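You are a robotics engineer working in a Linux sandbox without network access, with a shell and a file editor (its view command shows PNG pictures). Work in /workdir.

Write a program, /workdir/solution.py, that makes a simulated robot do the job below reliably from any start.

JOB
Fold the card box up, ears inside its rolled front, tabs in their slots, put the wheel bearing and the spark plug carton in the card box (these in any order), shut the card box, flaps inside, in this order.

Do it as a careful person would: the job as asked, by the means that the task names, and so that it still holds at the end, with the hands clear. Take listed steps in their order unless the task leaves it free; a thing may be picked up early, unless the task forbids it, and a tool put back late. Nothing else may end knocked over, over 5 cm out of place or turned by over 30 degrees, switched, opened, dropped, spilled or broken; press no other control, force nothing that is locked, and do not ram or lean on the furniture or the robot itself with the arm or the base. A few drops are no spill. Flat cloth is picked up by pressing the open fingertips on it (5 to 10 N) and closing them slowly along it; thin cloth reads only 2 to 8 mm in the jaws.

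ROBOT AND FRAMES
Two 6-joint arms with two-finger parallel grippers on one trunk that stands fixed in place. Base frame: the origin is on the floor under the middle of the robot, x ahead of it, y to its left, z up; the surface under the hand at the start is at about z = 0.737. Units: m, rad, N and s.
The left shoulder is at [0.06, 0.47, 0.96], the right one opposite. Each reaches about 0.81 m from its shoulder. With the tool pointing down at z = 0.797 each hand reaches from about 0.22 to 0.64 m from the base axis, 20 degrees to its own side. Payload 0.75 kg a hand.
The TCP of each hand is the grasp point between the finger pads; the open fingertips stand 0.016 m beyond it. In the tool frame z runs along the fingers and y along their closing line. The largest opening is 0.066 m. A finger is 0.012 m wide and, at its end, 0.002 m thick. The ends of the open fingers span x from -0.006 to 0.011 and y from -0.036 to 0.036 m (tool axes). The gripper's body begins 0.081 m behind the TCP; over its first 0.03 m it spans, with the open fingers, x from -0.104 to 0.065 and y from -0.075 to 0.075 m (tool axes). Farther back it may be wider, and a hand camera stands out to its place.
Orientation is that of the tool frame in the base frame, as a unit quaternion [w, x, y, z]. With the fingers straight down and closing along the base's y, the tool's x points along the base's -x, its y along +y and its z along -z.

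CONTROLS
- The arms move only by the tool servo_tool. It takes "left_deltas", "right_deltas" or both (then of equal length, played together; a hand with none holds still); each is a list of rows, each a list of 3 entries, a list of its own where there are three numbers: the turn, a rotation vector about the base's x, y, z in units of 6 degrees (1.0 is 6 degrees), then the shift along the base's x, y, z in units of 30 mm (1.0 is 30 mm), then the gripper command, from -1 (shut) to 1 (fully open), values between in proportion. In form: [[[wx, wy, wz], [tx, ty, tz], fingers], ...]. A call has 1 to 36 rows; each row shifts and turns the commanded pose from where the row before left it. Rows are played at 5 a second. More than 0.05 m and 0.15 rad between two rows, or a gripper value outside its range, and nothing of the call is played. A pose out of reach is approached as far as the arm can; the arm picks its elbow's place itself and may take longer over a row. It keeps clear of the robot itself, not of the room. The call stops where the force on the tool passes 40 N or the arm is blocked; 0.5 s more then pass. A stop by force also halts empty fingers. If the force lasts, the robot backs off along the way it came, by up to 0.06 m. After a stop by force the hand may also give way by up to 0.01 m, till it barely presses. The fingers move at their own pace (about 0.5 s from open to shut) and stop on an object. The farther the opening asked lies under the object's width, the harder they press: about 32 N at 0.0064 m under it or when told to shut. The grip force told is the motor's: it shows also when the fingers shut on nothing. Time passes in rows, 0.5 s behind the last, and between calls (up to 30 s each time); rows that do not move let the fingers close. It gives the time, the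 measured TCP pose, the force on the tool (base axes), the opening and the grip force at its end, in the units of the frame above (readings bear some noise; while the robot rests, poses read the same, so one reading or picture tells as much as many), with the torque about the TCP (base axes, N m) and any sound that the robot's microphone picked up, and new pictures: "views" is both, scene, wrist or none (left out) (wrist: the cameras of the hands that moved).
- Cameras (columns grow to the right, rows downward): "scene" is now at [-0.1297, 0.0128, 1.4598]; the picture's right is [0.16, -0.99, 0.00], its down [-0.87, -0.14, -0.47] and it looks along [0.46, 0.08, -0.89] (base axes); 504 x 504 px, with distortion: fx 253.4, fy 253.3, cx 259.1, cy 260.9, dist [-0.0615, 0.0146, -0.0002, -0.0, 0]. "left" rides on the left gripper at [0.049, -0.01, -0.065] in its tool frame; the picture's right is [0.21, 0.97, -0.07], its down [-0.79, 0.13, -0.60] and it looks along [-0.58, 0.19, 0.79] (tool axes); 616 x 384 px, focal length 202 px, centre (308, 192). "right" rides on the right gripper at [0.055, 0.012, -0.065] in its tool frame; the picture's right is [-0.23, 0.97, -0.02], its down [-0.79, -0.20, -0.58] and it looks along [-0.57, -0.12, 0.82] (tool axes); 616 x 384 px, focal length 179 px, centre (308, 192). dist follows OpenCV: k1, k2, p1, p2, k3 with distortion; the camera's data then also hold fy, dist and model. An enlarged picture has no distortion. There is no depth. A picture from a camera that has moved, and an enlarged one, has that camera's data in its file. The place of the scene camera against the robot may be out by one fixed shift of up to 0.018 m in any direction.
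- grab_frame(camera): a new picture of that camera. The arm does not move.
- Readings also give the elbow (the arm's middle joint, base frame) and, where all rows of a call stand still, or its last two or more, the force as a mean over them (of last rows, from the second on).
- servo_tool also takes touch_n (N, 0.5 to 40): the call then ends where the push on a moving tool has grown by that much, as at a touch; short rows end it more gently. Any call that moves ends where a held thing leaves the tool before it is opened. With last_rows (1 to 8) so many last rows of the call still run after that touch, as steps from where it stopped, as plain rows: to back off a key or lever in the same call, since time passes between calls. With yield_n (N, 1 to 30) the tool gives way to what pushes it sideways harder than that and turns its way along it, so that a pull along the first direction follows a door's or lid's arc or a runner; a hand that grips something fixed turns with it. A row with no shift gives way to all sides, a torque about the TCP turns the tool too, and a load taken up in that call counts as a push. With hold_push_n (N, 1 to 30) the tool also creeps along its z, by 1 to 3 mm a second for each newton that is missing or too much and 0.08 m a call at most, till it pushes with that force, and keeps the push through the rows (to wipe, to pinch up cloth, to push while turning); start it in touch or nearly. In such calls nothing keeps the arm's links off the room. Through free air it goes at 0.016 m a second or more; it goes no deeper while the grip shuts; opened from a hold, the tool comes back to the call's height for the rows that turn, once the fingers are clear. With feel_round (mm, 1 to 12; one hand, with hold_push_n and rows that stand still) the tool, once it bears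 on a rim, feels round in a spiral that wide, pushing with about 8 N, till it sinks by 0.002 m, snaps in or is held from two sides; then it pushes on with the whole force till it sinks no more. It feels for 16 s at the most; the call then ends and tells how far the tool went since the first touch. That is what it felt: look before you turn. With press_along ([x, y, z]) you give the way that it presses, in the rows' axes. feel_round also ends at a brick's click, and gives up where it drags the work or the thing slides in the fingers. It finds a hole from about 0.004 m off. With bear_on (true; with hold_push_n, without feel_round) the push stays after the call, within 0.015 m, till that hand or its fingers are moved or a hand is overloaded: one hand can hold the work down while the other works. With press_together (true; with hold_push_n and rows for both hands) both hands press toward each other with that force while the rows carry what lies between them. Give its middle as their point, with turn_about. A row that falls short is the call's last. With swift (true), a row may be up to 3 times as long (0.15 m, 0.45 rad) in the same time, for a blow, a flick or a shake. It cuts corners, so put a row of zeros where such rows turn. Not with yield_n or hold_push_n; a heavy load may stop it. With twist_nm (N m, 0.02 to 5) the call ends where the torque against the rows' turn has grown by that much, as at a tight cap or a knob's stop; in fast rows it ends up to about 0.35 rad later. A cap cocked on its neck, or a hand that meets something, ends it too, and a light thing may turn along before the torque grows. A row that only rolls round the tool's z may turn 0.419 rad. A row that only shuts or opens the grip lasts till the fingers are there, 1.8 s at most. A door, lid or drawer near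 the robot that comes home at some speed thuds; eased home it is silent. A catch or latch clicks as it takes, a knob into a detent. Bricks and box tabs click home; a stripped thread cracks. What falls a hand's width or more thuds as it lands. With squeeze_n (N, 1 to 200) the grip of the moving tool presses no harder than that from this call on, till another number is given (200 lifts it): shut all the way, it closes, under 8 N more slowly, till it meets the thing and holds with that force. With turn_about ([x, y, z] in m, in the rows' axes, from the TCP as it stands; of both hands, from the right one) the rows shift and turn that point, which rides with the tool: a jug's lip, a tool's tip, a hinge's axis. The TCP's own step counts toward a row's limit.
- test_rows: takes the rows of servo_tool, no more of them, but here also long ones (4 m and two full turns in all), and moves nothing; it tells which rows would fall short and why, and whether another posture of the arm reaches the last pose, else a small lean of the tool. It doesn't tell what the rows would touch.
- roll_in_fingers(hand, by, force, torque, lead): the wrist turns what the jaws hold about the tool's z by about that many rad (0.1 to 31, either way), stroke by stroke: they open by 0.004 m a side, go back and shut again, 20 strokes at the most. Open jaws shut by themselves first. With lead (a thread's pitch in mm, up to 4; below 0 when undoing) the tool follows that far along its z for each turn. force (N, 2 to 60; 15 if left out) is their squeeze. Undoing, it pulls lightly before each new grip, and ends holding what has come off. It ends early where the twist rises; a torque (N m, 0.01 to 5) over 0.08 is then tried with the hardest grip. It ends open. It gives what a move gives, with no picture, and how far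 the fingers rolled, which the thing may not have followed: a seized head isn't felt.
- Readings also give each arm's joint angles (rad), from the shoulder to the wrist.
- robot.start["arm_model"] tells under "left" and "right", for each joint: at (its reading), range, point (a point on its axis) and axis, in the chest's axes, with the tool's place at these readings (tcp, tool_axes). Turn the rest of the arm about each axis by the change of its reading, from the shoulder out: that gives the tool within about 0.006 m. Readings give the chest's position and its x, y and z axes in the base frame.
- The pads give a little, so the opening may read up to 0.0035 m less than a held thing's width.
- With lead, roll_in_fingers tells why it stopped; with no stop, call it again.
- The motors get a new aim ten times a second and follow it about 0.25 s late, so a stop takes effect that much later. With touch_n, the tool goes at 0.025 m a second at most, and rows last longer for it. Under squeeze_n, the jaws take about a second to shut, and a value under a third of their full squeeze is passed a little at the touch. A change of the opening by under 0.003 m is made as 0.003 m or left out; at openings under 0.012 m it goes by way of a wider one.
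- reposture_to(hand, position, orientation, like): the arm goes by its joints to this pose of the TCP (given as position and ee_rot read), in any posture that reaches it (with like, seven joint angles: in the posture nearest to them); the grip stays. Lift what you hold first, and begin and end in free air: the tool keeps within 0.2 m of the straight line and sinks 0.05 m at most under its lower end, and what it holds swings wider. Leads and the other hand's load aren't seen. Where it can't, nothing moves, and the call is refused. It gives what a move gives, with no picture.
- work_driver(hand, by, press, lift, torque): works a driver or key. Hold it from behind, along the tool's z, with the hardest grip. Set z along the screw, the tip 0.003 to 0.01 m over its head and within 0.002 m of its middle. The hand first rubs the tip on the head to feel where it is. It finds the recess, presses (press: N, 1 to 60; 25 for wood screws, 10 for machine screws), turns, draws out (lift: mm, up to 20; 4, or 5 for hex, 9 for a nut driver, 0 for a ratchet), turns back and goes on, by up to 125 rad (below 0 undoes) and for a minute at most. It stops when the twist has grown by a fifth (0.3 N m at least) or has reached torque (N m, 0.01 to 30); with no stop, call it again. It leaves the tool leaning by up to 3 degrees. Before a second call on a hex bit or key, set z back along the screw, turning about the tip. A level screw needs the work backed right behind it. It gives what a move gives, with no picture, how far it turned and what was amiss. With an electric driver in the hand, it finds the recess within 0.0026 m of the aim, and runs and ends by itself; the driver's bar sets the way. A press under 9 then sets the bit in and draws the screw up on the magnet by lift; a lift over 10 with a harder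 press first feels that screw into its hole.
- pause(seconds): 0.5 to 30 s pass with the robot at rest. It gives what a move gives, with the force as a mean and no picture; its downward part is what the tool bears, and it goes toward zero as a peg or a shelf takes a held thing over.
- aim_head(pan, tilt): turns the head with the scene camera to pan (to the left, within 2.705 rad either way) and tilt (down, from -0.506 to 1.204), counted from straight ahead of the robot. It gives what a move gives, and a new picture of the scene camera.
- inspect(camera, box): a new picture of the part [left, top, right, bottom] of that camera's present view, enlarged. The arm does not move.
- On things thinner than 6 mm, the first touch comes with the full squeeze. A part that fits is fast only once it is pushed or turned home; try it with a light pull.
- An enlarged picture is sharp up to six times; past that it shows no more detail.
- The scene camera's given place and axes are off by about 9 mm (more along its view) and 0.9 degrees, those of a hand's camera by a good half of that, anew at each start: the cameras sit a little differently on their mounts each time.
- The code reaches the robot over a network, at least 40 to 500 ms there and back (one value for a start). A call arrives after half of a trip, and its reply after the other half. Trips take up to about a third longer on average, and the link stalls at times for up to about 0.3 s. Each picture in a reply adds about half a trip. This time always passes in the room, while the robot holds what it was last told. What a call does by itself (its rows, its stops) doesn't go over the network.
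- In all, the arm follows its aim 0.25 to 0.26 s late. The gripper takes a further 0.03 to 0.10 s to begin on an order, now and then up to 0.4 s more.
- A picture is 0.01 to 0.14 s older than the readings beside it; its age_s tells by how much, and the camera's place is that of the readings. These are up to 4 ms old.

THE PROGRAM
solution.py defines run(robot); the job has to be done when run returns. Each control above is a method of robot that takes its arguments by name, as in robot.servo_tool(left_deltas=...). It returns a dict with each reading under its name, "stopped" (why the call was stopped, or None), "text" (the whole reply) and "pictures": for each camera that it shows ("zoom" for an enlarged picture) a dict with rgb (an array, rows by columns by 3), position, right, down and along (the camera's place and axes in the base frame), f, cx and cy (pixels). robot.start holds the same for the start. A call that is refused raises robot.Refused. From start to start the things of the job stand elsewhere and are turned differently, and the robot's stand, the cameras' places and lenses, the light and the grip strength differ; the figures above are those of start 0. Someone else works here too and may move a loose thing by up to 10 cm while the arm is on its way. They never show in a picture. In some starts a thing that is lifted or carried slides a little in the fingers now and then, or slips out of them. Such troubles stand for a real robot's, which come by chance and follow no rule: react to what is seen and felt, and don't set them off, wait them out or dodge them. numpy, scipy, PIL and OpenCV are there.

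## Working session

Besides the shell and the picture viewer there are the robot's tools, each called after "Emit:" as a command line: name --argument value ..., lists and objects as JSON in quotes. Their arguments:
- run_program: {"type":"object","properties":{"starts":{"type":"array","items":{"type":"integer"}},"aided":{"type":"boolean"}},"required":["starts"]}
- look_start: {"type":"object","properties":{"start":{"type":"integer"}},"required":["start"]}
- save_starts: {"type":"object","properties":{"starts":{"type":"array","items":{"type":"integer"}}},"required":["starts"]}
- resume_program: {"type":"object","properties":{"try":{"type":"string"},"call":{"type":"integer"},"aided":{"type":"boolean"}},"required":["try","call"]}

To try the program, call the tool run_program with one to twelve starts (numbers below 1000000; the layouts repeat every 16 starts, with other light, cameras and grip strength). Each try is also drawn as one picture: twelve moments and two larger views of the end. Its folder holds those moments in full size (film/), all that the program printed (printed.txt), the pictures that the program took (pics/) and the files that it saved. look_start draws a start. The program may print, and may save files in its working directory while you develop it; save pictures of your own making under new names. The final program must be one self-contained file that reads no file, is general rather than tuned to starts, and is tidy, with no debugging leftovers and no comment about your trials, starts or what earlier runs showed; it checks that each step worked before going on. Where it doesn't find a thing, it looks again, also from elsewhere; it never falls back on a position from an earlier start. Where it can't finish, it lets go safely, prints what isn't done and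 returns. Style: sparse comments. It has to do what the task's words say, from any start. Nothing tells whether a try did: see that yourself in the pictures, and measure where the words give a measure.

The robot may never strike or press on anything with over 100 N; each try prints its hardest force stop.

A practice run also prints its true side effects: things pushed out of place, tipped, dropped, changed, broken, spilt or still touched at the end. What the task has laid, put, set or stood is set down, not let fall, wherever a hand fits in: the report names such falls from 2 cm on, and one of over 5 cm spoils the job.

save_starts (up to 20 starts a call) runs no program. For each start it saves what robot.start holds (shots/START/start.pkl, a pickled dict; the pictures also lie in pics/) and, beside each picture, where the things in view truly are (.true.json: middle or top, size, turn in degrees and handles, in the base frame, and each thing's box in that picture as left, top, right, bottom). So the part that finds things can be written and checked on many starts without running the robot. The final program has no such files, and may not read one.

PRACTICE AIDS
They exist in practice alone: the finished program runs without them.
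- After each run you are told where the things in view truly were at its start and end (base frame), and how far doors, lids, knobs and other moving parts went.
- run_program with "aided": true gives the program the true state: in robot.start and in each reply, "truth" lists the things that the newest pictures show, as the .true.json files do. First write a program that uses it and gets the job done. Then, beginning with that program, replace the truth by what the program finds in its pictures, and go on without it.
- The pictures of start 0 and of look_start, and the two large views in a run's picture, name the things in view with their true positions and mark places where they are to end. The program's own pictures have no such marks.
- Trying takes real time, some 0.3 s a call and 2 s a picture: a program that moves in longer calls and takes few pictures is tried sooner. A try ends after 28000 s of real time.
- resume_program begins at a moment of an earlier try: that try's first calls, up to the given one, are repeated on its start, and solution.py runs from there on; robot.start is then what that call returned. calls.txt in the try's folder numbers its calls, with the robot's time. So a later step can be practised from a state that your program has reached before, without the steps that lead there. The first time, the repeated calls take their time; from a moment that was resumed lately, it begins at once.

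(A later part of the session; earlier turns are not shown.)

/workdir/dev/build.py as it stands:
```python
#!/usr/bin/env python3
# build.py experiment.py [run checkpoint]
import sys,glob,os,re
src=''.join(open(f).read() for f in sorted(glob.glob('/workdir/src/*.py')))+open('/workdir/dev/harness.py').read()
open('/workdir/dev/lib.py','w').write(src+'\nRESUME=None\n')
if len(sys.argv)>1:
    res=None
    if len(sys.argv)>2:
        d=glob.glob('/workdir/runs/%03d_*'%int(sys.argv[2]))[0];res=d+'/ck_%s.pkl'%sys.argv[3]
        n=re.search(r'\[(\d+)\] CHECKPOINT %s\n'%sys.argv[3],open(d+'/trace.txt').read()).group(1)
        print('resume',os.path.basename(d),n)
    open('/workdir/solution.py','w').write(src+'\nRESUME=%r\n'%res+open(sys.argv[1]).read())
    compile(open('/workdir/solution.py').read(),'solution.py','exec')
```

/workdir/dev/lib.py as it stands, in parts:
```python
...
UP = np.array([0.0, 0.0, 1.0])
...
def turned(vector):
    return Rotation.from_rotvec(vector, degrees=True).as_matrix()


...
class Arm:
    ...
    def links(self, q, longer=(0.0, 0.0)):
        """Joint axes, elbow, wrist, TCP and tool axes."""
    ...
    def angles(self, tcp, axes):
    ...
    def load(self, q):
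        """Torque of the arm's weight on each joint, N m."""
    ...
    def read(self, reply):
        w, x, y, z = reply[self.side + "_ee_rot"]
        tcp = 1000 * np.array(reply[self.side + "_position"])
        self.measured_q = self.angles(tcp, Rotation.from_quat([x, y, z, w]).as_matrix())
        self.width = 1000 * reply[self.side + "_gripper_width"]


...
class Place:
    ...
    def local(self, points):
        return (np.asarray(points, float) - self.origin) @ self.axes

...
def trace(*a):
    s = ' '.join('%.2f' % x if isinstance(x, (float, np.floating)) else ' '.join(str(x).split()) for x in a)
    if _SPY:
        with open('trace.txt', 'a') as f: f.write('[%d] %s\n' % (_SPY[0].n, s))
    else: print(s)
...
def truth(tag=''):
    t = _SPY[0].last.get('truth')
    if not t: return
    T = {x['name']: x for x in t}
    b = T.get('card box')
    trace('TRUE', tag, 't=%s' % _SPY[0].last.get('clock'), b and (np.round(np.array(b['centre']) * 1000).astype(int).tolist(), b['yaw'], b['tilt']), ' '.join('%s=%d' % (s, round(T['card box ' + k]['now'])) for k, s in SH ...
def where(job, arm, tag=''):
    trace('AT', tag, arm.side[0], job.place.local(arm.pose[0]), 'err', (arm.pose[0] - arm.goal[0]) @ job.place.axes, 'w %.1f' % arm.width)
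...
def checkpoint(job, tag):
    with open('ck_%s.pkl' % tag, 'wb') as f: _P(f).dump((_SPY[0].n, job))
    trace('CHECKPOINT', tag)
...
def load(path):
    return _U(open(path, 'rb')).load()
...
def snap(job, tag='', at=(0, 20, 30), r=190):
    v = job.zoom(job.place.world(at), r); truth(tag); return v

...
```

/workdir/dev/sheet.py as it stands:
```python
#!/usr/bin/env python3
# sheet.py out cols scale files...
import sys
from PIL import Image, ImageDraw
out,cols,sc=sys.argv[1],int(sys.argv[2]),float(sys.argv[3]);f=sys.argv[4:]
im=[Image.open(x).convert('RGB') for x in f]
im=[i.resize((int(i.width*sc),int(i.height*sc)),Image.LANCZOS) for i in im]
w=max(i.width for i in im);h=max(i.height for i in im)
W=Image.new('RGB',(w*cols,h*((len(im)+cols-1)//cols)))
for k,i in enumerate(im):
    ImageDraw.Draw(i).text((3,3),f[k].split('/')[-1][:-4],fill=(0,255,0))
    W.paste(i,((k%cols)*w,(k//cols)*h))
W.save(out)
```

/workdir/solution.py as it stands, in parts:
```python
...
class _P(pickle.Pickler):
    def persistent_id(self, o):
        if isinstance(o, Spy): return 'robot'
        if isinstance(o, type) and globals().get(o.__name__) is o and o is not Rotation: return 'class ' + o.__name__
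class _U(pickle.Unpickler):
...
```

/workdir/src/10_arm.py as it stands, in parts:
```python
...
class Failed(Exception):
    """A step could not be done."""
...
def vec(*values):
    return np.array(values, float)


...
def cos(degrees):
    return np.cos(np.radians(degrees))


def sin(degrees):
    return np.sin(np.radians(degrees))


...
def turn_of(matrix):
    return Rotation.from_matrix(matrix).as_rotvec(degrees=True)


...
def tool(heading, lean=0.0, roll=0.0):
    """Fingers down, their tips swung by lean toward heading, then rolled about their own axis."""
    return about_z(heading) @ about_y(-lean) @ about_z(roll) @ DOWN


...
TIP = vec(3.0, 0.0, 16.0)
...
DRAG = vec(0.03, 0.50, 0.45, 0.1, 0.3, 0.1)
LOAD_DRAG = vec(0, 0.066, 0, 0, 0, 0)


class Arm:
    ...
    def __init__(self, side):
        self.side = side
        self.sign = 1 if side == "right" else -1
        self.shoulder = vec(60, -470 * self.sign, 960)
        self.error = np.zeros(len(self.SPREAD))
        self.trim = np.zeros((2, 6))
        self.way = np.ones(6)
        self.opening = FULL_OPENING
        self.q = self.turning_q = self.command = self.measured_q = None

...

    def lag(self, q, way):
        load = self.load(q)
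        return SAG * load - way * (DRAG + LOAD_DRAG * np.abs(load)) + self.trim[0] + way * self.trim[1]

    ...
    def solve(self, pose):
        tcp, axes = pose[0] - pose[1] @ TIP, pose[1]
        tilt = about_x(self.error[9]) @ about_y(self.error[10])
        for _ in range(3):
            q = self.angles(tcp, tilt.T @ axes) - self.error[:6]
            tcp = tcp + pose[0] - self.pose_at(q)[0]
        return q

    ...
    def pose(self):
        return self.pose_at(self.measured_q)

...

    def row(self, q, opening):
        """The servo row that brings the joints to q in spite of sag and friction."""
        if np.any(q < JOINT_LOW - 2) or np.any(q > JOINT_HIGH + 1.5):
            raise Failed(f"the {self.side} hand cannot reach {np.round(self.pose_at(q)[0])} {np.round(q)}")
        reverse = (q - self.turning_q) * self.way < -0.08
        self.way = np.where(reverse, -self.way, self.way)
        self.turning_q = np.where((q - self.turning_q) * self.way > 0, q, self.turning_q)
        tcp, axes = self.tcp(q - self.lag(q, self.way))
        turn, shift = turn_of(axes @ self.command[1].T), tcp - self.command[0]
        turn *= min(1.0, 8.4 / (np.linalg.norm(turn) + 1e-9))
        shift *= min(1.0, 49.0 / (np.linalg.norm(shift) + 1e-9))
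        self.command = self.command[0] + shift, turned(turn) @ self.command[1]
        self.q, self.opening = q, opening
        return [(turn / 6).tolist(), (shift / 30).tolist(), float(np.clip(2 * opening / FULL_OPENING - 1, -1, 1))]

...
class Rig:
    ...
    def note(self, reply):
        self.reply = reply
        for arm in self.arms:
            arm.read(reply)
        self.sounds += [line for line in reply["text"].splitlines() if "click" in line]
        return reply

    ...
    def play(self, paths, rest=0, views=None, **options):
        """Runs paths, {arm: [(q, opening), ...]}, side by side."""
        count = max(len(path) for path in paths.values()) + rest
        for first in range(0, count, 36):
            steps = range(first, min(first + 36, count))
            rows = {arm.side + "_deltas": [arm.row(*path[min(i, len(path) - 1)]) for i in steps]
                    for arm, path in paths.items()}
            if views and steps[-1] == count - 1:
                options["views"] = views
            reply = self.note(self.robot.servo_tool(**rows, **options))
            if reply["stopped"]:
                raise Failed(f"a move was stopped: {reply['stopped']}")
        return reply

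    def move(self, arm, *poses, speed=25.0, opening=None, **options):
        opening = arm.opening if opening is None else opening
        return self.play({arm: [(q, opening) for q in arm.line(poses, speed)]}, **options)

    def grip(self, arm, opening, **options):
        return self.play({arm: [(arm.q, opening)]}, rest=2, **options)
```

View /workdir/v/a.png

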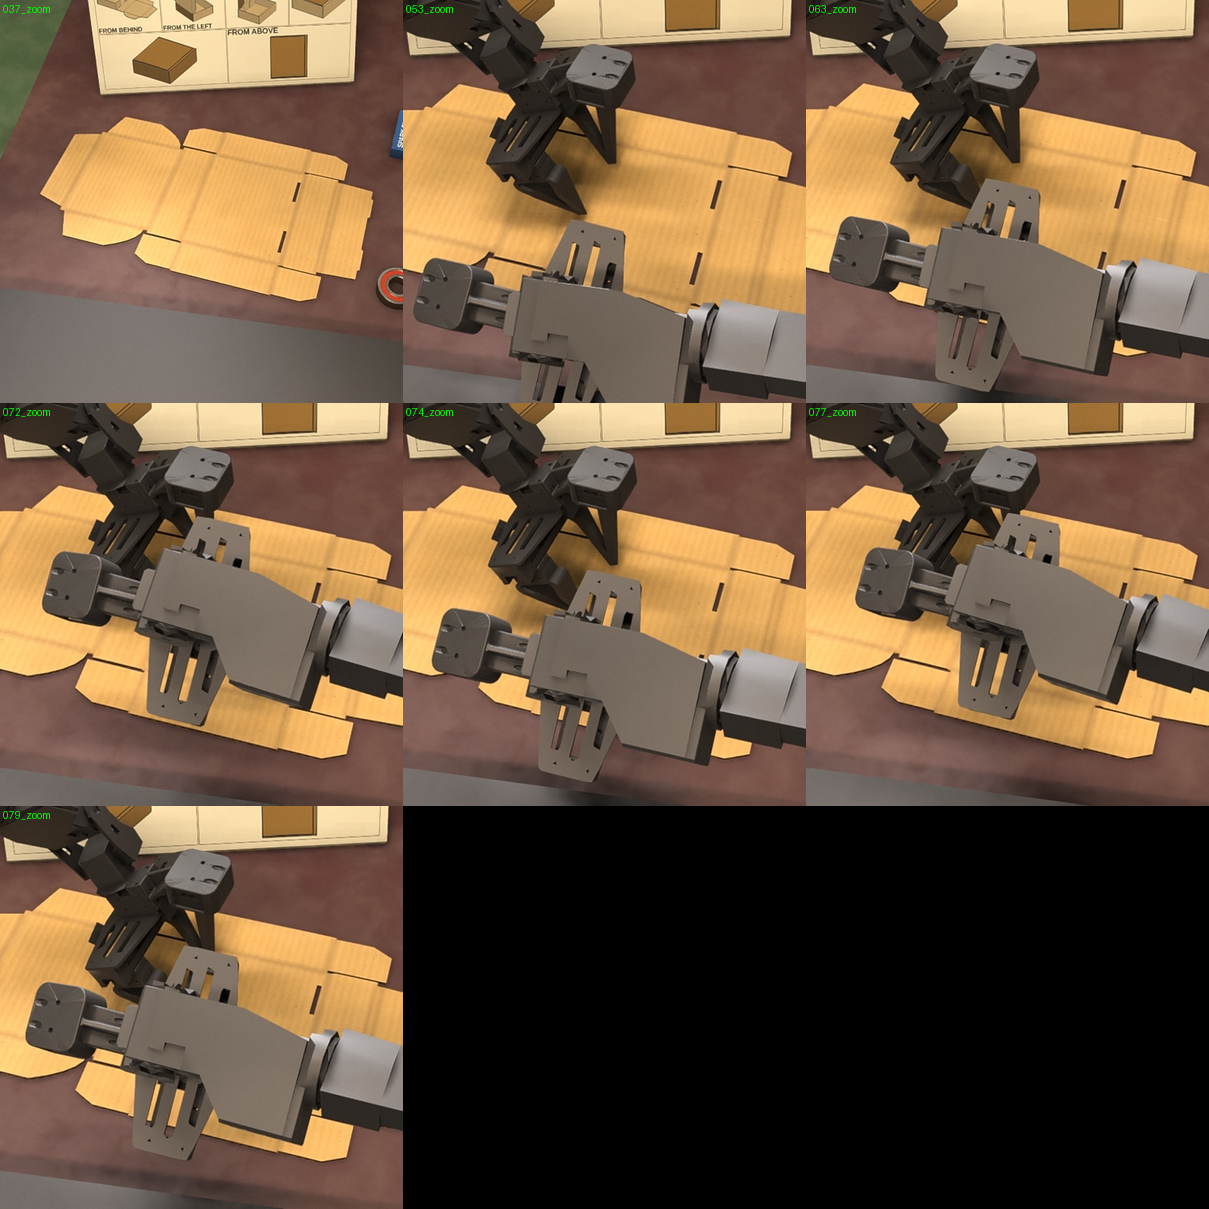

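```bash
cd /workdir; cat > /tmp/c.py <<'E'
import sys;sys.path.insert(0,'/workdir/dev')
from lib import *
np.set_printoptions(precision=2)
n,job=load('/workdir/runs/007_start12/ck_cal.pkl')
log=pickle.load(open('/workdir/runs/008_start12/log.pkl','rb'))
a=job.left;p,R=a.command
for n,name,kw,r in log[:8]+log[-1:]:
    for w,d,g in kw.get('left_deltas',[]): p=p+30*np.array(d);R=turned(6*np.array(w))@R
    a.read(r);q=a.measured_q;J,el,wr,tcp,_=a.links(q);O=np.array([a.shoulder,a.shoulder,el,wr,wr,wr])
    F,Mo=np.array(r['left_wrist_force']),np.array(r['left_moment'])
    tq=(J*(np.cross((tcp-O)/1000,F)+Mo)).sum(1)
    print(n,'e',np.radians(q-a.angles(p,R))*1000,'tq',tq,F,Mo)
print(a.load(q),(J*(np.cross((tcp-O)/1000,UP))).sum(1))
E
python3 /tmp/c.py
```

```text
26 e [-0.87  7.86  8.96 -1.78  0.97 -3.44] tq [ 1.14 -0.32  2.62 -0.4   2.06 -0.05] [-8.1  4.8  4.6] [ 0.06  0.22 -0.2 ]
27 e [-0.49  3.39  9.25 -0.69  0.48 -3.45] tq [ 0.73 -0.75  2.41 -0.38  1.95 -0.03] [-7.8  5.5  5.6] [ 0.01  0.18 -0.14]
28 e [-1.29  4.34  5.91 -1.73  8.75  1.9 ] tq [ 0.35 -1.14  2.55 -0.47  2.01  0.03] [-8.5  6.9  6.8] [ 0.09  0.11 -0.04]
29 e [-0.62 -5.29  7.73 -5.09  8.03  9.77] tq [ 0.2  -3.5   0.92 -0.09  2.19  0.03] [-6.4  6.1 11.6] [ 0.18  0.52 -0.3 ]
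30 e [ -1.76 -12.16   6.74  -4.45  16.09  13.63] tq [ 0.26 -4.71  1.51 -0.11  3.13  0.14] [-9.3  8.7 16.1] [ 0.28  0.77 -0.35]
31 e [ -0.99 -20.22   7.57  -1.47  16.62  18.33] tq [ 0.07 -6.89  1.    0.09  3.73  0.21] [-10.3  10.4  21.7] [ 0.34  1.03 -0.44]
32 e [ -1.73 -42.28   3.59   2.4   29.4   27.52] tq [ -0.3  -11.34   0.44   0.42   5.16   0.39] [-14.   15.   33.5] [ 0.46  1.46 -0.53]
33 e [ -1.62 -40.05   1.76  10.24  24.29  25.94] tq [  0.56 -10.74   0.06   0.67   4.82   0.38] [-13.3  11.9  31.1] [ 0.39  1.36 -0.47]
61 e [  0.16 -37.46  -5.84  14.26  15.05  29.26] tq [  0.74 -10.23  -2.32   1.28   3.01   0.38] [-7.2  5.2 25.8] [ 0.26  1.   -0.23]
[ 0.   10.38  3.74 -0.41 -0.15 -0.  ] [ 0.   -0.5  -0.26  0.07  0.03 -0.  ]
```

```bash
cd /workdir; python3 - <<'E'
s=open('src/10_arm.py').read()
s=s.replace('''LOAD_DRAG = vec(0, 0.066, 0, 0, 0, 0)
''','''LOAD_DRAG = vec(0, 0.066, 0, 0, 0, 0)
STIFFNESS = np.radians(vec(200, 250, 240, 130, 120, 14))
''')
s=s.replace('''        self.way = np.ones(6)
''','''        self.way = np.ones(6)
        self.push = np.zeros(3)
''')
s=s.replace('''    def lag(self''','''    def torque(self, q, force):
        joints, elbow, wrist, tcp, axes = self.links(q)
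        levers = tcp + axes @ TIP - np.array([self.shoulder, self.shoulder, elbow, wrist, wrist, wrist])
        return np.sum(joints * np.cross(levers / 1000, force), 1)

    def lag(self''')
s=s.replace('''        tcp, axes = self.tcp(q - self.lag(q, self.way))
        turn''','''        torque = self.torque(q, self.push)
        if np.allclose(q, self.q):
            self.way = np.where(np.abs(torque) > 0.3, np.sign(torque), self.way)
        tcp, axes = self.tcp(q - self.lag(q, self.way) + torque / STIFFNESS)
        turn''')
s=s.replace('''            if reply["stopped"]:
                raise Failed(f"a move was stopped: {reply['stopped']}")''','''            if reply["stopped"] or "out of reach" in reply["text"]:
                raise Failed(f"a move was cut short: {reply['stopped'] or 'out of reach'}")''')
s+='''
    def press(self, arm, force, **options):
        """Pushes on what the hand touches with a force in N, which stays until it is changed."""
        arm.push = vec(*force)
        arm.q = arm.turning_q = arm.measured_q
        return self.play({arm: [(arm.q, arm.opening)]}, rest=1, **options)
'''
open('src/10_arm.py','w').write(s)
E
cat > exp/e2.py <<'E'
def main(robot, job):
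    L,R=job.arms; P=job.place.pose
    L.push=R.push=np.zeros(3)
    tl=tool(-90,30,0)
    job.move(L,P((-30,30,60),tl),P((-30,30,20),tl),opening=0)
    job.move(L,P((-30,30,5),tl),speed=4);where(job,L)
    job.press(L,(0,0,-12));where(job,L);trace(job.reply['left_wrist_force']);truth()
    tr=tool(90,35,90);X=-100
    job.move(R,P((X,-140,100),tr),P((X,-140,20),tr),opening=0,rest=1);where(job,R)
    for z in (5,1,-3):
        job.move(R,P((X,-140,z),tr),speed=5);where(job,R,z)
    snap(job,at=(X,-110,20),r=100)
    for y in (-132,-127,-123):
        job.move(R,P((X,y,-3),tr),speed=3,views='scene' if y==-132 else None);where(job,R,y);truth()
    for z in (1,5,9,14):
        job.move(R,P((X,-123+z/2,z),tr),speed=2);where(job,R,z);truth()
    snap(job,at=(X,-110,20),r=100)
    checkpoint(job,'under')
    for top in (45,90,120,140):
        for a in (top,top-70):
            pts=[P((X,-68-42*cos(b)-4*sin(b),max(1.5+42*sin(b)-4*cos(b),6)),tr) for b in np.linspace(a-40 if a==top else top,a,5).clip(15,None)]
            job.move(R,*pts,speed=5);where(job,R,a);truth()
            if top>100: snap(job,at=(X,-110,20),r=100)
    job.note(robot.pause(seconds=10));truth()
    job.note(robot.pause(seconds=20));truth();where(job,L)
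E
python3 dev/build.py exp/e2.py 7 cal
cat > sh <<'E'
#!/bin/bash
# sh N cols scale [pattern]: last N pictures of the newest run
d=$(ls -d /workdir/runs/* | tail -1)
python3 /workdir/dev/sheet.py /workdir/v/a.png $2 $3 $(ls $d/pics/*${4:-zoom}.png | sort -V | tail -$1)
E
chmod +x sh
```

```text
resume 007_start12 25
```

Emit:
resume_program --try "007_start12" --call 25 --aided true

```text
start 12: the program ran to its end; ended at 78 s after 3 calls; force stops 0; side effects: parts box is still touched; picture: runs/009_start12/film.png
truly, at the start (base frame, m): card box middle [0.394, 0.09, 0.749], turned -7.0 degrees; wheel bearing middle [0.288, -0.126, 0.756], turned -68.0 degrees; card box inside top [0.395, 0.092, 0.751], turned -7.0 degrees; spark plug carton middle [0.56, -0.132, 0.758], turned -9.0 degrees; card box left side middle [0.29, 0.104, 0.749], turned to -0.0 degrees (shut 90.0, open 0.0); card box left back ear middle [0.302, 0.198, 0.749], turned to 0.0 degrees (shut 90.0, open 0.0); card box back wall middle [0.407, 0.185, 0.749], turned to -0.0 degrees (shut 90.0, open 0.0); card box left front ear middle [0.277, 0.007, 0.749], turned to -0.0 degrees (shut 90.0, open 0.0); card box front wall middle [0.382, -0.005, 0.749], turned to -0.0 degrees (shut 90.0, open 0.0); card box wall top middle [0.379, -0.032, 0.749], turned to -0.0 degrees (shut 90.0, open 0.0); card box inner wall middle [0.375, -0.059, 0.749], turned to 0.0 degrees (shut 90.0, open 0.0); card box right side middle [0.499, 0.076, 0.749], turned to -0.0 degrees (shut 90.0, open 0.0); card box left lid wing middle [0.324, 0.29, 0.749], turned to 0.0 degrees (shut 90.0, open 0.0); card box lid middle [0.418, 0.275, 0.749], turned to -0.0 degrees (shut 90.0, open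 0.0); card box right back ear middle [0.511, 0.171, 0.749], turned to 0.0 degrees (shut 90.0, open 0.0); card box right front ear middle [0.487, -0.02, 0.749], turned to -0.0 degrees (shut 90.0, open 0.0)
truly, at the end (base frame, m): card box middle [0.397, 0.088, 0.749], turned -7.0 degrees; wheel bearing middle [0.288, -0.126, 0.756], turned -68.0 degrees; card box inside top [0.397, 0.089, 0.751], turned -7.0 degrees; spark plug carton middle [0.56, -0.132, 0.758], turned -9.0 degrees; card box back wall middle [0.409, 0.183, 0.749], turned to 0.0 degrees (shut 90.0, open 0.0); card box left side middle [0.292, 0.101, 0.749], turned to 0.0 degrees (shut 90.0, open 0.0); card box left back ear middle [0.304, 0.195, 0.749], turned to 0.0 degrees (shut 90.0, open 0.0); card box front wall middle [0.385, -0.007, 0.749], turned to 0.0 degrees (shut 90.0, open 0.0); card box right side middle [0.502, 0.074, 0.749], turned to 0.0 degrees (shut 90.0, open 0.0); card box right back ear middle [0.513, 0.169, 0.749], turned to 0.0 degrees (shut 90.0, open 0.0); card box lid middle [0.42, 0.272, 0.749], turned to -0.0 degrees (shut 90.0, open 0.0); card box left front ear middle [0.28, 0.004, 0.749], turned to 0.0 degrees (shut 90.0, open 0.0); card box wall top middle [0.381, -0.035, 0.749], turned to -0.0 degrees (shut 90.0, open 0.0); card box left lid wing middle [0.326, 0.287, 0.749], turned to 0.0 degrees (shut 90.0, open 0.0); card box inner wall middle [0.378, -0.061, 0.749], turned to -0.0 degrees (shut 90.0, open 0.0); card box right front ear middle [0.489, -0.022, 0.749], turned to 0.0 degrees (shut 90.0, open 0.0)
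truly, parts that move: card box left side turns from 90 (shut) to 0 (open) degrees: -0 at the start, -0 to -0 on the way, 0 at the end; card box left back ear turns from 90 (shut) to 0 (open) degrees: 0 at the start, 0 to 0 on the way, 0 at the end; card box back wall turns from 90 (shut) to 0 (open) degrees: -0 at the start, -0 to -0 on the way, 0 at the end; card box left front ear turns from 90 (shut) to 0 (open) degrees: -0 at the start, -0 to -0 on the way, 0 at the end; card box front wall turns from 90 (shut) to 0 (open) degrees: -0 at the start, -0 to -0 on the way, 0 at the end; card box wall top turns from 90 (shut) to 0 (open) degrees: -0 at the start, -0 to -0 on the way, -0 at the end; card box inner wall turns from 90 (shut) to 0 (open) degrees: 0 at the start, 0 to 0 on the way, -0 at the end; card box right side turns from 90 (shut) to 0 (open) degrees: -0 at the start, -0 to -0 on the way, 0 at the end
```

```bash
cd /workdir; ./t; ./sh 6 3 0.7
```

```text
/workdir/runs/009_start12 04_12:29
[27] AT  l [-27.8 29. 6.3] err [ 2.2 -1. 1.3] w 0.0
[28] AT  l [-27.8 29.1 5.8] err [-0. 0.1 -0.5] w 0.0
[28] [3.1, -0.7, 15.6]
[28] TRUE  t=78.2 ([397, 88, 749], -7.0, 0)  ?fW,FL
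[28] EXC 573, in run main(spy, job) ~~~~^^^^^^^^^^ File "solution.py", line 615, in main job.move(R,P((X,-140,100),tr),P((X,-140,20),tr),opening=0,rest=1);where(job,R) ~~~~~~~~^^^^^^^^^^^^^^^^^^^^^^^^^^^^^^^^^^^^^^^^^^^^^^^^^^^^^^^^^ File "solution.py", line 255, in move return self.play({arm: [(q, opening) for q in arm.line(poses, speed)]}, **options) ~~~~~~~~~^^^^^^^^^^^^^^^^^^^^^^^^^^^^^^^^^^^^^^^^^^^^^^^^^^^^^^^^^^^^^^^^^^ File "solution.py", line 244, in play rows = {arm.side + "_deltas": [arm.row(*path[min(i, len(path) - 1)]) for i in steps] ~~~~~~~^^^^^^^^^^^^^^^^^^^^^^^^^^^^^^ File "solution.py", line 191, in row raise Failed(f"the {self.side} hand cannot reach {np.round(self.pose_at(q)[0])} {np.round(q)}") <run_path>.Failed: the right hand cannot reach [277. -33. 790.] [ 58. 26. 116. 64. 17. -179.]
[28] TRUE end t=78.2 ([397, 88, 749], -7.0, 0)  ?fW,FL
```

View /workdir/v/a.png

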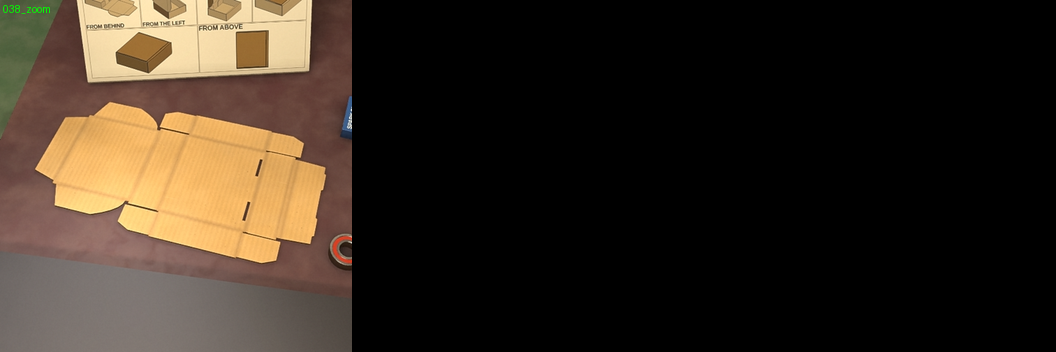

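```bash
cd /workdir; cat > dev/dry.py <<'E'
#!/usr/bin/env python3
# kinematic dry run of solution.py
import sys,os,runpy,numpy as np
os.makedirs('/tmp/dry',exist_ok=True);os.chdir('/tmp/dry')
G={'__name__':'sol','DRY':True};exec(compile(open('/workdir/solution.py').read(),'solution.py','exec'),G)
n,job=G['load'](G['RESUME'])
verbose='-v' in sys.argv
class Mock:
    Refused=Exception;start={};n=n;last={}
    def pic(s): return dict(job.head)
    def reply(s): return {'stopped':None,'text':'','pictures':{k:s.pic() for k in('zoom','scene','left','right')},'left_wrist_force':[0,0,0],'right_wrist_force':[0,0,0]}
    def __getattr__(s,k):
        def f(**kw):
            Mock.n+=1
            if k=='servo_tool': report()
            return s.reply()
        return f
m=Mock();job.robot=m
Q={a.side:[] for a in job.arms};T=[0]
row0=G['Arm'].row
def row(self,q,opening,*a):
    Q[self.side].append((q,opening,np.abs(q-self.q).max()));return row0(self,q,opening,*a)
G['Arm'].row=row
def read(self,r): self.measured_q=self.q;self.width=self.opening
G['Arm'].read=read
def report():
    n=max(map(len,Q.values()));g=(999,);pl=tb=999;xm=0;T[0]+=n*.2+.8
    for i in range(n):
        S=[G['balls'](a,*(Q[a.side][i][:2] if Q[a.side] else (a.q,a.opening))) for a in job.arms]
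        g=min(g,G['gap'](*S))
        for A in S:
            pl=min(pl,(np.hypot(np.maximum(A[:,0]-172,0),np.maximum(np.abs(A[:,2]-820)-14,0))-A[:,3]).min());tb=min(tb,(A[10:,2]-A[10:,3]).min()-job.place.origin[2]);xm=max(xm,(A[:,0]+A[:,3]).max())
    o='';bad=g[0]<20 or pl<12 or tb<8 or xm>600
    for s,v in Q.items():
        if v:
            q=np.array([x[0] for x in v]);j=max(x[2] for x in v);o+=' %s sh<%d el>%d wr %d..%d roll %d..%d dq %d'%(s[0],q[:,1].max(),q[:,2].min(),q[:,4].min(),q[:,4].max(),q[:,5].min(),q[:,5].max(),j)
            bad|=q[:,1].max()>65 or q[:,2].min()<30 or q[:,4].min()<12 or j>15
            v.clear()
    f=sys._getframe();st=[]
    while f:
        if f.f_code.co_filename=='solution.py': st.append(f.f_code.co_name)
        f=f.f_back
    if bad or verbose: print('%s[%d] %s rows %d gap %s plate %d table %d xmax %d'%('!' if bad else ' ',Mock.n,'<'.join(st[1:-1][-3:]),n,g,pl,tb,xm)+o)
for k in('trace','truth','checkpoint','where','keep'): G[k]=lambda *a,**kw:None
try: G['main'](m,job)
except G['Failed'] as e:
    import traceback;print('FAILED',Mock.n,e,[f.name for f in traceback.extract_tb(e.__traceback__)][2:-2])
print('dry done, %d s'%T[0])
E
python3 - <<'E'
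s=open('src/10_arm.py').read()
s=s.replace('''    def row(self''','''    def swing(self, pose, speed, start=None):
        """Joint angles, one set a row, straight in joint space to a pose."""
        first, last = self.q if start is None else start, self.solve(pose)
        poses = [self.tcp(q) for q in np.linspace(first, last, 9)]
        size = max(max(np.linalg.norm(b[0] - a[0]) / speed, np.linalg.norm(turn_of(b[1] @ a[1].T)) / 7.0)
                   for a, b in zip(poses, poses[1:]))
        count = int(max(8 * size, np.abs(last - first).max() / 10)) + 1
        return list(np.linspace(first, last, count + 1)[1:])

    def row(self''')
s=s.replace('''    def grip(self''','''    def swing(self, arm, pose, speed=30.0, opening=None, **options):
        opening = arm.opening if opening is None else opening
        return self.play({arm: [(q, opening) for q in arm.swing(pose, speed)]}, **options)

    def grip(self''')
open('src/10_arm.py','w').write(s)
s=open('exp/e2.py').read()
s=s.replace("tool(90,35,90)","tool(90,30,-90)").replace("job.move(R,P((X,-140,100),tr),P((X,-140,20),tr),opening=0,rest=1)","job.swing(R,P((X,-140,100),tr),opening=0);job.move(R,P((X,-140,20),tr),rest=1)").replace("tl),opening=0)","tl),opening=0,rest=3)")
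open('exp/e2.py','w').write(s)
E
python3 dev/build.py exp/e2.py 7 cal; python3 dev/dry.py
```

```text
resume 007_start12 25
dry done, 52 s
```

Emit:
resume_program --try "007_start12" --call 25 --aided true

```text
start 12: the program ran to its end; ended at 158 s after 31 calls; force stops 0; side effects: parts box is still touched; picture: runs/010_start12/film.png
truly, at the start (base frame, m): card box middle [0.394, 0.09, 0.749], turned -7.0 degrees; wheel bearing middle [0.288, -0.126, 0.756], turned -68.0 degrees; card box inside top [0.395, 0.092, 0.751], turned -7.0 degrees; spark plug carton middle [0.56, -0.132, 0.758], turned -9.0 degrees; card box left side middle [0.29, 0.104, 0.749], turned to -0.0 degrees (shut 90.0, open 0.0); card box left back ear middle [0.302, 0.198, 0.749], turned to 0.0 degrees (shut 90.0, open 0.0); card box back wall middle [0.407, 0.185, 0.749], turned to -0.0 degrees (shut 90.0, open 0.0); card box left front ear middle [0.277, 0.007, 0.749], turned to -0.0 degrees (shut 90.0, open 0.0); card box front wall middle [0.382, -0.005, 0.749], turned to -0.0 degrees (shut 90.0, open 0.0); card box wall top middle [0.379, -0.032, 0.749], turned to -0.0 degrees (shut 90.0, open 0.0); card box inner wall middle [0.375, -0.059, 0.749], turned to 0.0 degrees (shut 90.0, open 0.0); card box right side middle [0.499, 0.076, 0.749], turned to -0.0 degrees (shut 90.0, open 0.0); card box left lid wing middle [0.324, 0.29, 0.749], turned to 0.0 degrees (shut 90.0, open 0.0); card box lid middle [0.418, 0.275, 0.749], turned to -0.0 degrees (shut 90.0, open 0.0); card box right back ear middle [0.511, 0.171, 0.749], turned to 0.0 degrees (shut 90.0, open 0.0); card box right front ear middle [0.487, -0.02, 0.749], turned to -0.0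 degrees (shut 90.0, open 0.0)
truly, at the end (base frame, m): card box middle [0.396, 0.09, 0.749], turned -9.0 degrees; wheel bearing middle [0.288, -0.126, 0.756], turned -68.0 degrees; card box inside top [0.396, 0.091, 0.751], turned -9.0 degrees; spark plug carton middle [0.56, -0.132, 0.758], turned -9.0 degrees; card box left front ear middle [0.277, 0.01, 0.75], turned to 0.7 degrees (shut 90.0, open 0.0); card box back wall middle [0.411, 0.184, 0.749], turned to 0.0 degrees (shut 90.0, open 0.0); card box left side middle [0.291, 0.106, 0.749], turned to 0.0 degrees (shut 90.0, open 0.0); card box left back ear middle [0.306, 0.2, 0.749], turned to 0.0 degrees (shut 90.0, open 0.0); card box front wall middle [0.381, -0.005, 0.749], turned to 0.0 degrees (shut 90.0, open 0.0); card box wall top middle [0.377, -0.032, 0.749], turned to 0.0 degrees (shut 90.0, open 0.0); card box inner wall middle [0.373, -0.059, 0.749], turned to -0.0 degrees (shut 90.0, open 0.0); card box right side middle [0.5, 0.073, 0.749], turned to 0.0 degrees (shut 90.0, open 0.0); card box right back ear middle [0.515, 0.167, 0.749], turned to 0.0 degrees (shut 90.0, open 0.0); card box lid middle [0.425, 0.274, 0.749], turned to -0.0 degrees (shut 90.0, open 0.0); card box left lid wing middle [0.331, 0.291, 0.749], turned to 0.0 degrees (shut 90.0, open 0.0); card box right front ear middle [0.485, -0.023, 0.749], turned to 0.0 degrees (shut 90.0, open 0.0)
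truly, parts that move: card box left side turns from 90 (shut) to 0 (open) degrees: -0 at the start, -0 to -0 on the way, 0 at the end; card box left back ear turns from 90 (shut) to 0 (open) degrees: 0 at the start, 0 to 0 on the way, 0 at the end; card box back wall turns from 90 (shut) to 0 (open) degrees: -0 at the start, -0 to -0 on the way, 0 at the end; card box left front ear turns from 90 (shut) to 0 (open) degrees: -0 at the start, -0 to 4.7 on the way, 0.7 at the end; card box front wall turns from 90 (shut) to 0 (open) degrees: -0 at the start, -0 to -0 on the way, 0 at the end; card box wall top turns from 90 (shut) to 0 (open) degrees: -0 at the start, -0 to -0 on the way, 0 at the end; card box inner wall turns from 90 (shut) to 0 (open) degrees: 0 at the start, 0 to 0 on the way, -0 at the end; card box right side turns from 90 (shut) to 0 (open) degrees: -0 at the start, -0 to -0 on the way, 0 at the end
```

```bash
cd /workdir; ./t; ./sh 6 3 0.7
```

```text
/workdir/runs/010_start12 04_12:31
[27] AT  l [-27.9 29. 6.2] err [ 2.1 -1. 1.2] w 0.0
[28] AT  l [-27.3 28.6 5.7] err [ 0.6 -0.4 -0.5] w 0.0
[28] [7.7, -4.9, 14.1]
[28] TRUE  t=78.9 ([397, 88, 749], -7.0, 0)  ?fW,FL
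[30] AT  r [ -99.7 -140.5 19.8] err [ 0.3 -0.5 -0.2] w 0.0
[31] AT 5 r [ -99.5 -140.2 5.3] err [ 0.5 -0.2 0.3] w 0.0
[32] AT 1 r [ -99.2 -139.9 1.2] err [0.8 0.1 0.2] w 0.0
[33] AT -3 r [ -98.8 -139.1 -0.9] err [1.2 0.9 2.1] w 0.0
[34] TRUE  t=None ([397, 88, 749], -7.0, 0)  ?fW,FL
[35] AT -132 r [ -98.4 -131.1 -1. ] err [1.6 0.9 2. ] w 0.0
[35] TRUE  t=89.5 ([397, 88, 749], -7.0, 0)  ?fBE,FL
[36] AT -127 r [ -98.4 -128.6 -1.1] err [ 1.6 -1.6 1.9] w 0.0
[36] TRUE  t=90.8 ([396, 88, 749], -7.0, 0)  ?fBE,FL
[37] AT -123 r [ -97.8 -126.3 -1.1] err [ 2.2 -3.3 1.9] w 0.0
[37] TRUE  t=92.0 ([396, 89, 749], -8.0, 0)  ?fBE,FL
[38] AT 1 r [ -98.5 -126. -1.1] err [ 1.5 -3.5 -2.1] w 0.0
[38] TRUE  t=93.2 ([396, 89, 749], -8.0, 0)  ?fBE,FL
[39] AT 5 r [ -98.7 -126. -0.9] err [ 1.3 -5.5 -5.9] w 0.0
[39] TRUE  t=94.7 ([396, 89, 749], -8.0, 0)  ?fBE,FL
[40] AT 9 r [ -98.7 -125.9 0.4] err [ 1.3 -7.4 -8.6] w 0.0
[40] TRUE  t=96.1 ([396, 89, 749], -8.0, 0) nFE=2 ?fBE,FL
[41] AT 14 r [ -99. -125.2 3.3] err [ 1. -9.2 -10.7] w 0.0
[41] TRUE  t=97.5 ([396, 90, 749], -8.0, 0) nFE=5 ?fBE,FL
[42] TRUE  t=None ([396, 90, 749], -8.0, 0) nFE=5 ?fBE,FL
[42] CHECKPOINT under
[43] AT 45 r [-99.5 -99.9 28.6] err [0.5 0.6 0.3] w 0.0
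[43] TRUE  t=100.4 ([396, 90, 749], -9.0, 0) nFE=1 ?fBE,FL
[44] AT -25 r [-101.7 -108.3 9.5] err [-1.7 1.3 1. ] w 0.0
[44] TRUE  t=102.8 ([396, 90, 749], -9.0, 0) nFE=1 ?fBE,FL
[45] AT 90 r [-100.2 -72.1 43.9] err [-0.2 -0.1 0.4] w 0.0
[45] TRUE  t=106.4 ([396, 90, 749], -9.0, 0) nFE=1 ?fBE,FL
[46] AT 20 r [-100.8 -107.7 13. ] err [-0.8 1.2 0.9] w 0.0
[46] TRUE  t=109.8 ([396, 90, 749], -9.0, 0) nFE=1 ?fBE,FL
[47] AT 120 r [-100. -51.6 40.3] err [-0. -1.1 0.4] w 0.0
[47] TRUE  t=114.1 ([396, 90, 749], -9.0, 0) nFE=1 ?fBE,FL
[48] TRUE  t=None ([396, 90, 749], -9.0, 0) nFE=1 ?fBE,FL
[49] AT 50 r [-100.1 -97. 31.6] err [-0.1 1. 0.5] w 0.0
[49] TRUE  t=118.0 ([396, 90, 749], -9.0, 0) nFE=1 ?fBE,FL
[50] TRUE  t=None ([396, 90, 749], -9.0, 0) nFE=1 ?fBE,FL
[51] AT 140 r [-99.4 -38.8 32.8] err [ 0.6 -0.4 1.3] w 0.0
[51] TRUE  t=122.4 ([396, 90, 749], -9.0, 0) nFE=1 ?fBE,FL
[52] TRUE  t=None ([396, 90, 749], -9.0, 0) nFE=1 ?fBE,FL
[53] AT 70 r [-100.7 -85.4 40.2] err [-0.7 0.8 0.6] w 0.0
[53] TRUE  t=126.3 ([396, 90, 749], -9.0, 0) nFE=1 ?fBE,FL
[54] TRUE  t=None ([396, 90, 749], -9.0, 0) nFE=1 ?fBE,FL
[55] TRUE  t=137.5 ([396, 90, 749], -9.0, 0) nFE=1 ?fBE,FL
[56] TRUE  t=158.3 ([396, 90, 749], -9.0, 0) nFE=1 ?fBE,FL
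[56] AT  l [-27.2 31.1 5.7] err [ 0.8 2.1 -0.5] w 0.0
[56] TRUE end t=158.3 ([396, 90, 749], -9.0, 0) nFE=1 ?fBE,FL
```

View /workdir/v/a.png

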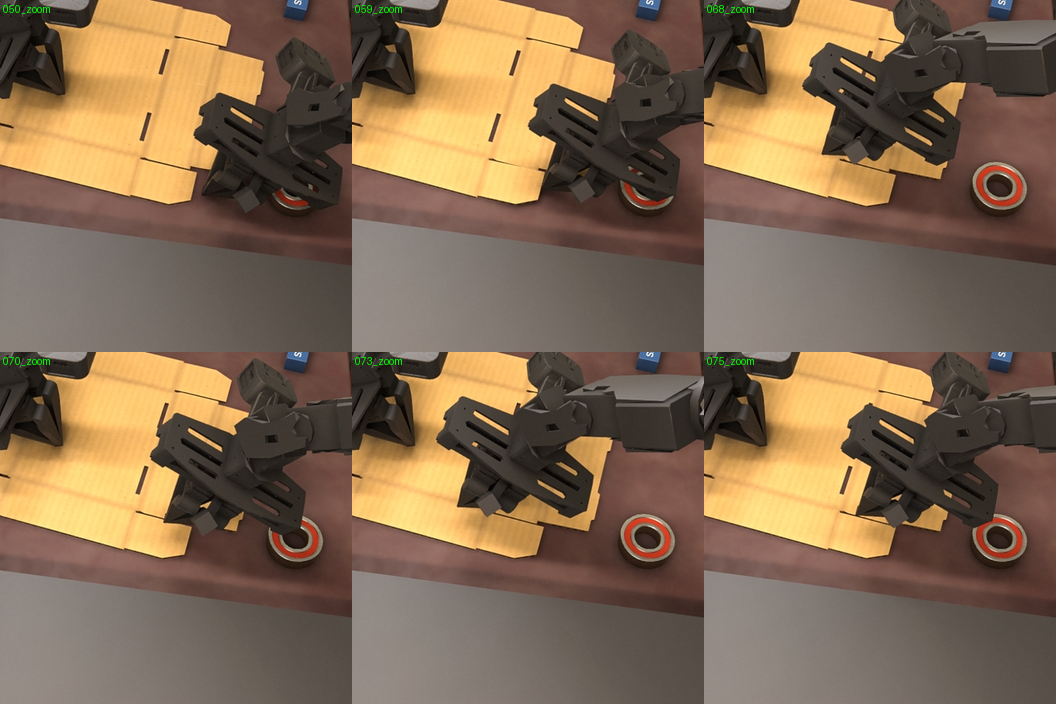

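```bash
cd /workdir; python3 - <<'E'
s=open('src/10_arm.py').read()
s=s.replace('''    def row(self, q, opening):
        """The servo row that brings the joints to q in spite of sag and friction."""
''','''    def row(self, q, opening, push=None):
        """The servo row that brings the joints to q in spite of sag and friction, and pushes with a force in N."""
        if push is not None:
            self.push = vec(*push)
''')
open('src/10_arm.py','w').write(s)
E
cat > exp/e2.py <<'E'
def lift(job,R,X,tr,w,hinge,L,force,tops):
    P=job.place.pose;A=job.place.axes
    off=tr[:,1]*np.sign(tr[1,1])*w/2
    def PP(x,y,z): return P(vec(x,y,z)+off,tr)
    def at(): return job.place.local(R.pose[0])-off
    job.swing(R,PP(X,hinge-L-12,80),opening=w);job.move(R,PP(X,hinge-L-12,15),rest=1)
    job.move(R,PP(X,hinge-L-12,-4),speed=4);z=at()[2];trace('z',at())
    job.move(R,PP(X,hinge-L+1,z-2),speed=2,views='scene');c=at();trace('c',c);truth()
    r=hinge-c[1];a0=0
    for top in tops:
        path=[(R.solve(PP(c[0],hinge-r*cos(a),z+r*sin(a))),w,A@vec(0,force*cos(a),-force*sin(a))) for a in np.arange(a0,top+1,2.5)]
        job.play({R:path});a0=top;where(job,R,top);trace(at(),job.reply['right_wrist_force']);truth()
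    R.push=np.zeros(3)
    job.move(R,PP(X,hinge-L-12,at()[2]),speed=4);truth('released')
    job.note(job.robot.pause(seconds=3));truth()
    job.move(R,PP(X,hinge-L-12,80))
def main(robot, job):
    L,R=job.arms; P=job.place.pose
    L.push=R.push=np.zeros(3)
    tl=tool(-90,30,0)
    job.move(L,P((0,30,60),tl),P((0,30,20),tl),opening=0,rest=3)
    job.move(L,P((0,30,7),tl),speed=4);where(job,L)
    job.press(L,(0,0,-15));where(job,L);trace(job.reply['left_wrist_force']);truth()
    checkpoint(job,'hold')
    lift(job,R,-100,tool(90,15,-90),0,-68,59,4,(5,10,15,20,30,40))
    lift(job,R,100,tool(90,25,-90),60,-68,59,4,(5,10,15,20,30))
E
python3 dev/build.py exp/e2.py 7 cal; python3 dev/dry.py
```

```text
resume 007_start12 25
dry done, 47 s
```

Emit:
resume_program --try "007_start12" --call 25 --aided true

```text
start 12: the program ran to its end; ended at 127 s after 28 calls; force stops 0; side effects: parts box is still touched; picture: runs/011_start12/film.png
truly, at the start (base frame, m): card box middle [0.394, 0.09, 0.749], turned -7.0 degrees; wheel bearing middle [0.288, -0.126, 0.756], turned -68.0 degrees; card box inside top [0.395, 0.092, 0.751], turned -7.0 degrees; spark plug carton middle [0.56, -0.132, 0.758], turned -9.0 degrees; card box left side middle [0.29, 0.104, 0.749], turned to -0.0 degrees (shut 90.0, open 0.0); card box left back ear middle [0.302, 0.198, 0.749], turned to 0.0 degrees (shut 90.0, open 0.0); card box back wall middle [0.407, 0.185, 0.749], turned to -0.0 degrees (shut 90.0, open 0.0); card box left front ear middle [0.277, 0.007, 0.749], turned to -0.0 degrees (shut 90.0, open 0.0); card box front wall middle [0.382, -0.005, 0.749], turned to -0.0 degrees (shut 90.0, open 0.0); card box wall top middle [0.379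, -0.032, 0.749], turned to -0.0 degrees (shut 90.0, open 0.0); card box inner wall middle [0.375, -0.059, 0.749], turned to 0.0 degrees (shut 90.0, open 0.0); card box right side middle [0.499, 0.076, 0.749], turned to -0.0 degrees (shut 90.0, open 0.0); card box left lid wing middle [0.324, 0.29, 0.749], turned to 0.0 degrees (shut 90.0, open 0.0); card box lid middle [0.418, 0.275, 0.749], turned to -0.0 degrees (shut 90.0, open 0.0); card box right back ear middle [0.511, 0.171, 0.749], turned to 0.0 degrees (shut 90.0, open 0.0); card box right front ear middle [0.487, -0.02, 0.749], turned to -0.0 degrees (shut 90.0, open 0.0)
truly, at the end (base frame, m): card box middle [0.394, 0.091, 0.749], turned -7.0 degrees; wheel bearing middle [0.288, -0.126, 0.756], turned -68.0 degrees; card box inside top [0.395, 0.092, 0.751], turned -7.0 degrees; spark plug carton middle [0.56, -0.132, 0.758], turned -9.0 degrees; card box back wall middle [0.407, 0.185, 0.749], turned to 0.0 degrees (shut 90.0, open 0.0); card box right front ear middle [0.487, -0.02, 0.749], turned to -0.0 degrees (shut 90.0, open 0.0); card box right side middle [0.499, 0.077, 0.749], turned to 0.0 degrees (shut 90.0, open 0.0); card box left side middle [0.29, 0.104, 0.749], turned to 0.0 degrees (shut 90.0, open 0.0); card box right back ear middle [0.511, 0.171, 0.749], turned to 0.0 degrees (shut 90.0, open 0.0); card box left back ear middle [0.302, 0.198, 0.749], turned to 0.0 degrees (shut 90.0, open 0.0); card box front wall middle [0.382, -0.004, 0.749], turned to -0.0 degrees (shut 90.0, open 0.0); card box wall top middle [0.379, -0.032, 0.749], turned to -0.0 degrees (shut 90.0, open 0.0); card box lid middle [0.418, 0.275, 0.749], turned to -0.0 degrees (shut 90.0, open 0.0); card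 box inner wall middle [0.375, -0.058, 0.749], turned to 0.0 degrees (shut 90.0, open 0.0); card box left front ear middle [0.277, 0.007, 0.751], turned to 3.5 degrees (shut 90.0, open 0.0); card box right lid wing middle [0.513, 0.266, 0.749], turned to 0.0 degrees (shut 90.0, open 0.0)
truly, parts that move: card box left side turns from 90 (shut) to 0 (open) degrees: -0 at the start, -0 to -0 on the way, 0 at the end; card box left back ear turns from 90 (shut) to 0 (open) degrees: 0 at the start, 0 to 0 on the way, 0 at the end; card box back wall turns from 90 (shut) to 0 (open) degrees: -0 at the start, -0 to -0 on the way, 0 at the end; card box left front ear turns from 90 (shut) to 0 (open) degrees: -0 at the start, -0 to 18.2 on the way, 3.5 at the end; card box front wall turns from 90 (shut) to 0 (open) degrees: -0 at the start, -0 to -0 on the way, -0 at the end; card box wall top turns from 90 (shut) to 0 (open) degrees: -0 at the start, -0 to -0 on the way, -0 at the end; card box inner wall turns from 90 (shut) to 0 (open) degrees: 0 at the start, 0 to 0 on the way, 0 at the end; card box right side turns from 90 (shut) to 0 (open) degrees: -0 at the start, -0 to -0 on the way, 0 at the end
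```

```bash
cd /workdir; ./t
```

```text
/workdir/runs/011_start12 04_12:34
[27] AT  l [ 1.8 29.4 6.1] err [ 1.8 -0.6 -0.9] w 0.0
[28] AT  l [ 2.3 29.7 5.6] err [ 0.5 0.2 -0.5] w 0.0
[28] [7.0, -4.4, 15.7]
[28] TRUE  t=78.9 ([394, 90, 749], -7.0, 0)  ?IW,FL
[28] CHECKPOINT hold
[31] z [-100. -138.7 -1.6]
[32] c [ -98.4 -127.9 -1.5]
[32] TRUE  t=87.9 ([394, 90, 749], -7.0, 0)  ?nW,FL
[33] AT 5 r [ -98.5 -127.7 2.1] err [-0.1 -0.1 -1.5] w 0.0
[33] [ -98.5 -127.7 2.1] [2.8, 3.7, -7.7]
[33] TRUE  t=89.4 ([394, 90, 749], -7.0, 0) nFE=4 ?nW,FL
[34] AT 10 r [ -98.5 -127.2 6.1] err [-0.1 -0.2 -2.7] w 0.0
[34] [ -98.5 -127.2 6.1] [-0.7, -4.6, -7.8]
[34] TRUE  t=90.8 ([394, 90, 749], -7.0, 0) nFE=8 ?nW,FL
[35] AT 15 r [ -98.6 -126.1 11.1] err [-0.2 -0.3 -2.8] w 0.0
[35] [ -98.6 -126.1 11.1] [-1.8, -6.0, -7.0]
[35] TRUE  t=92.2 ([394, 90, 749], -7.0, 0) nFE=12 ?nW,FL
[36] AT 20 r [ -98.6 -124.6 16.7] err [-0.2 -0.3 -2.2] w 0.0
[36] [ -98.6 -124.6 16.7] [-0.4, -5.5, -6.3]
[36] TRUE  t=93.6 ([394, 90, 749], -7.0, 0) nFE=18 ?nW,FL
[37] AT 30 r [ -98.4 -116.9 29. ] err [0. 3. 0.7] w 0.0
[37] [ -98.4 -116.9 29. ] [-1.4, -2.5, -7.3]
[37] TRUE  t=95.5 ([394, 90, 749], -7.0, 0) nFE=4 ?nW,FL
[38] AT 40 r [ -98.7 -112.3 36. ] err [-0.3 1.5 -1. ] w 0.0
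[38] [ -98.7 -112.3 36. ] [-0.8, -2.0, -7.3]
[38] TRUE  t=97.2 ([394, 90, 749], -7.0, 0) nFE=4 ?nW,FL
[39] TRUE released t=99.4 ([394, 90, 749], -7.0, 0) nFE=4 ?nW,FL
[40] TRUE  t=103.2 ([394, 90, 749], -7.0, 0) nFE=4 ?nW,FL
[44] z [ 99.8 -138.2 -0.6]
[45] c [ 102. -126.5 -0.5]
[45] TRUE  t=112.5 ([394, 90, 749], -7.0, 0) nFE=4 ?nW,FL
[46] AT 5 r [102.7 -97.9 17.1] err [ 0.7 1.3 -0.1] w 61.2
[46] [ 102.7 -125. 4.4] [5.8, 3.1, -6.5]
[46] TRUE  t=114.0 ([394, 90, 749], -7.0, 0) nFE=4 fFE=5 ?nW,FL
[47] AT 10 r [102. -95.8 24. ] err [-0.1 2.7 1.8] w 60.4
[47] [ 102. -123. 11.3] [-0.9, -0.4, -6.1]
[47] TRUE  t=115.4 ([394, 91, 749], -7.0, 0) nFE=4 ?nW,FL
[48] AT 15 r [101. -94.3 29. ] err [-1. 3.1 1.8] w 60.4
[48] [ 101. -121.5 16.3] [-2.3, -2.2, -5.7]
[48] TRUE  t=116.8 ([394, 91, 749], -7.0, 0) nFE=4 ?nW,FL
[49] AT 20 r [100.7 -92.4 32.6] err [-1.3 3.4 0.5] w 60.4
[49] [ 100.7 -119.6 19.9] [-0.3, -1.3, -6.7]
[49] TRUE  t=118.2 ([394, 91, 749], -7.0, 0) nFE=4 ?nW,FL
[50] AT 30 r [100.3 -88.3 40.2] err [-1.7 3.2 -1.1] w 60.4
[50] [ 100.3 -115.5 27.5] [-0.9, -1.6, -6.5]
[50] TRUE  t=120.0 ([394, 91, 749], -7.0, 0) nFE=4 ?nW,FL
[51] TRUE released t=122.0 ([394, 91, 749], -7.0, 0) nFE=4 ?nW,FL
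[52] TRUE  t=125.7 ([394, 91, 749], -7.0, 0) nFE=4 ?nW,FL
[53] TRUE end t=127.1 ([394, 91, 749], -7.0, 0) nFE=4 ?nW,FL
```

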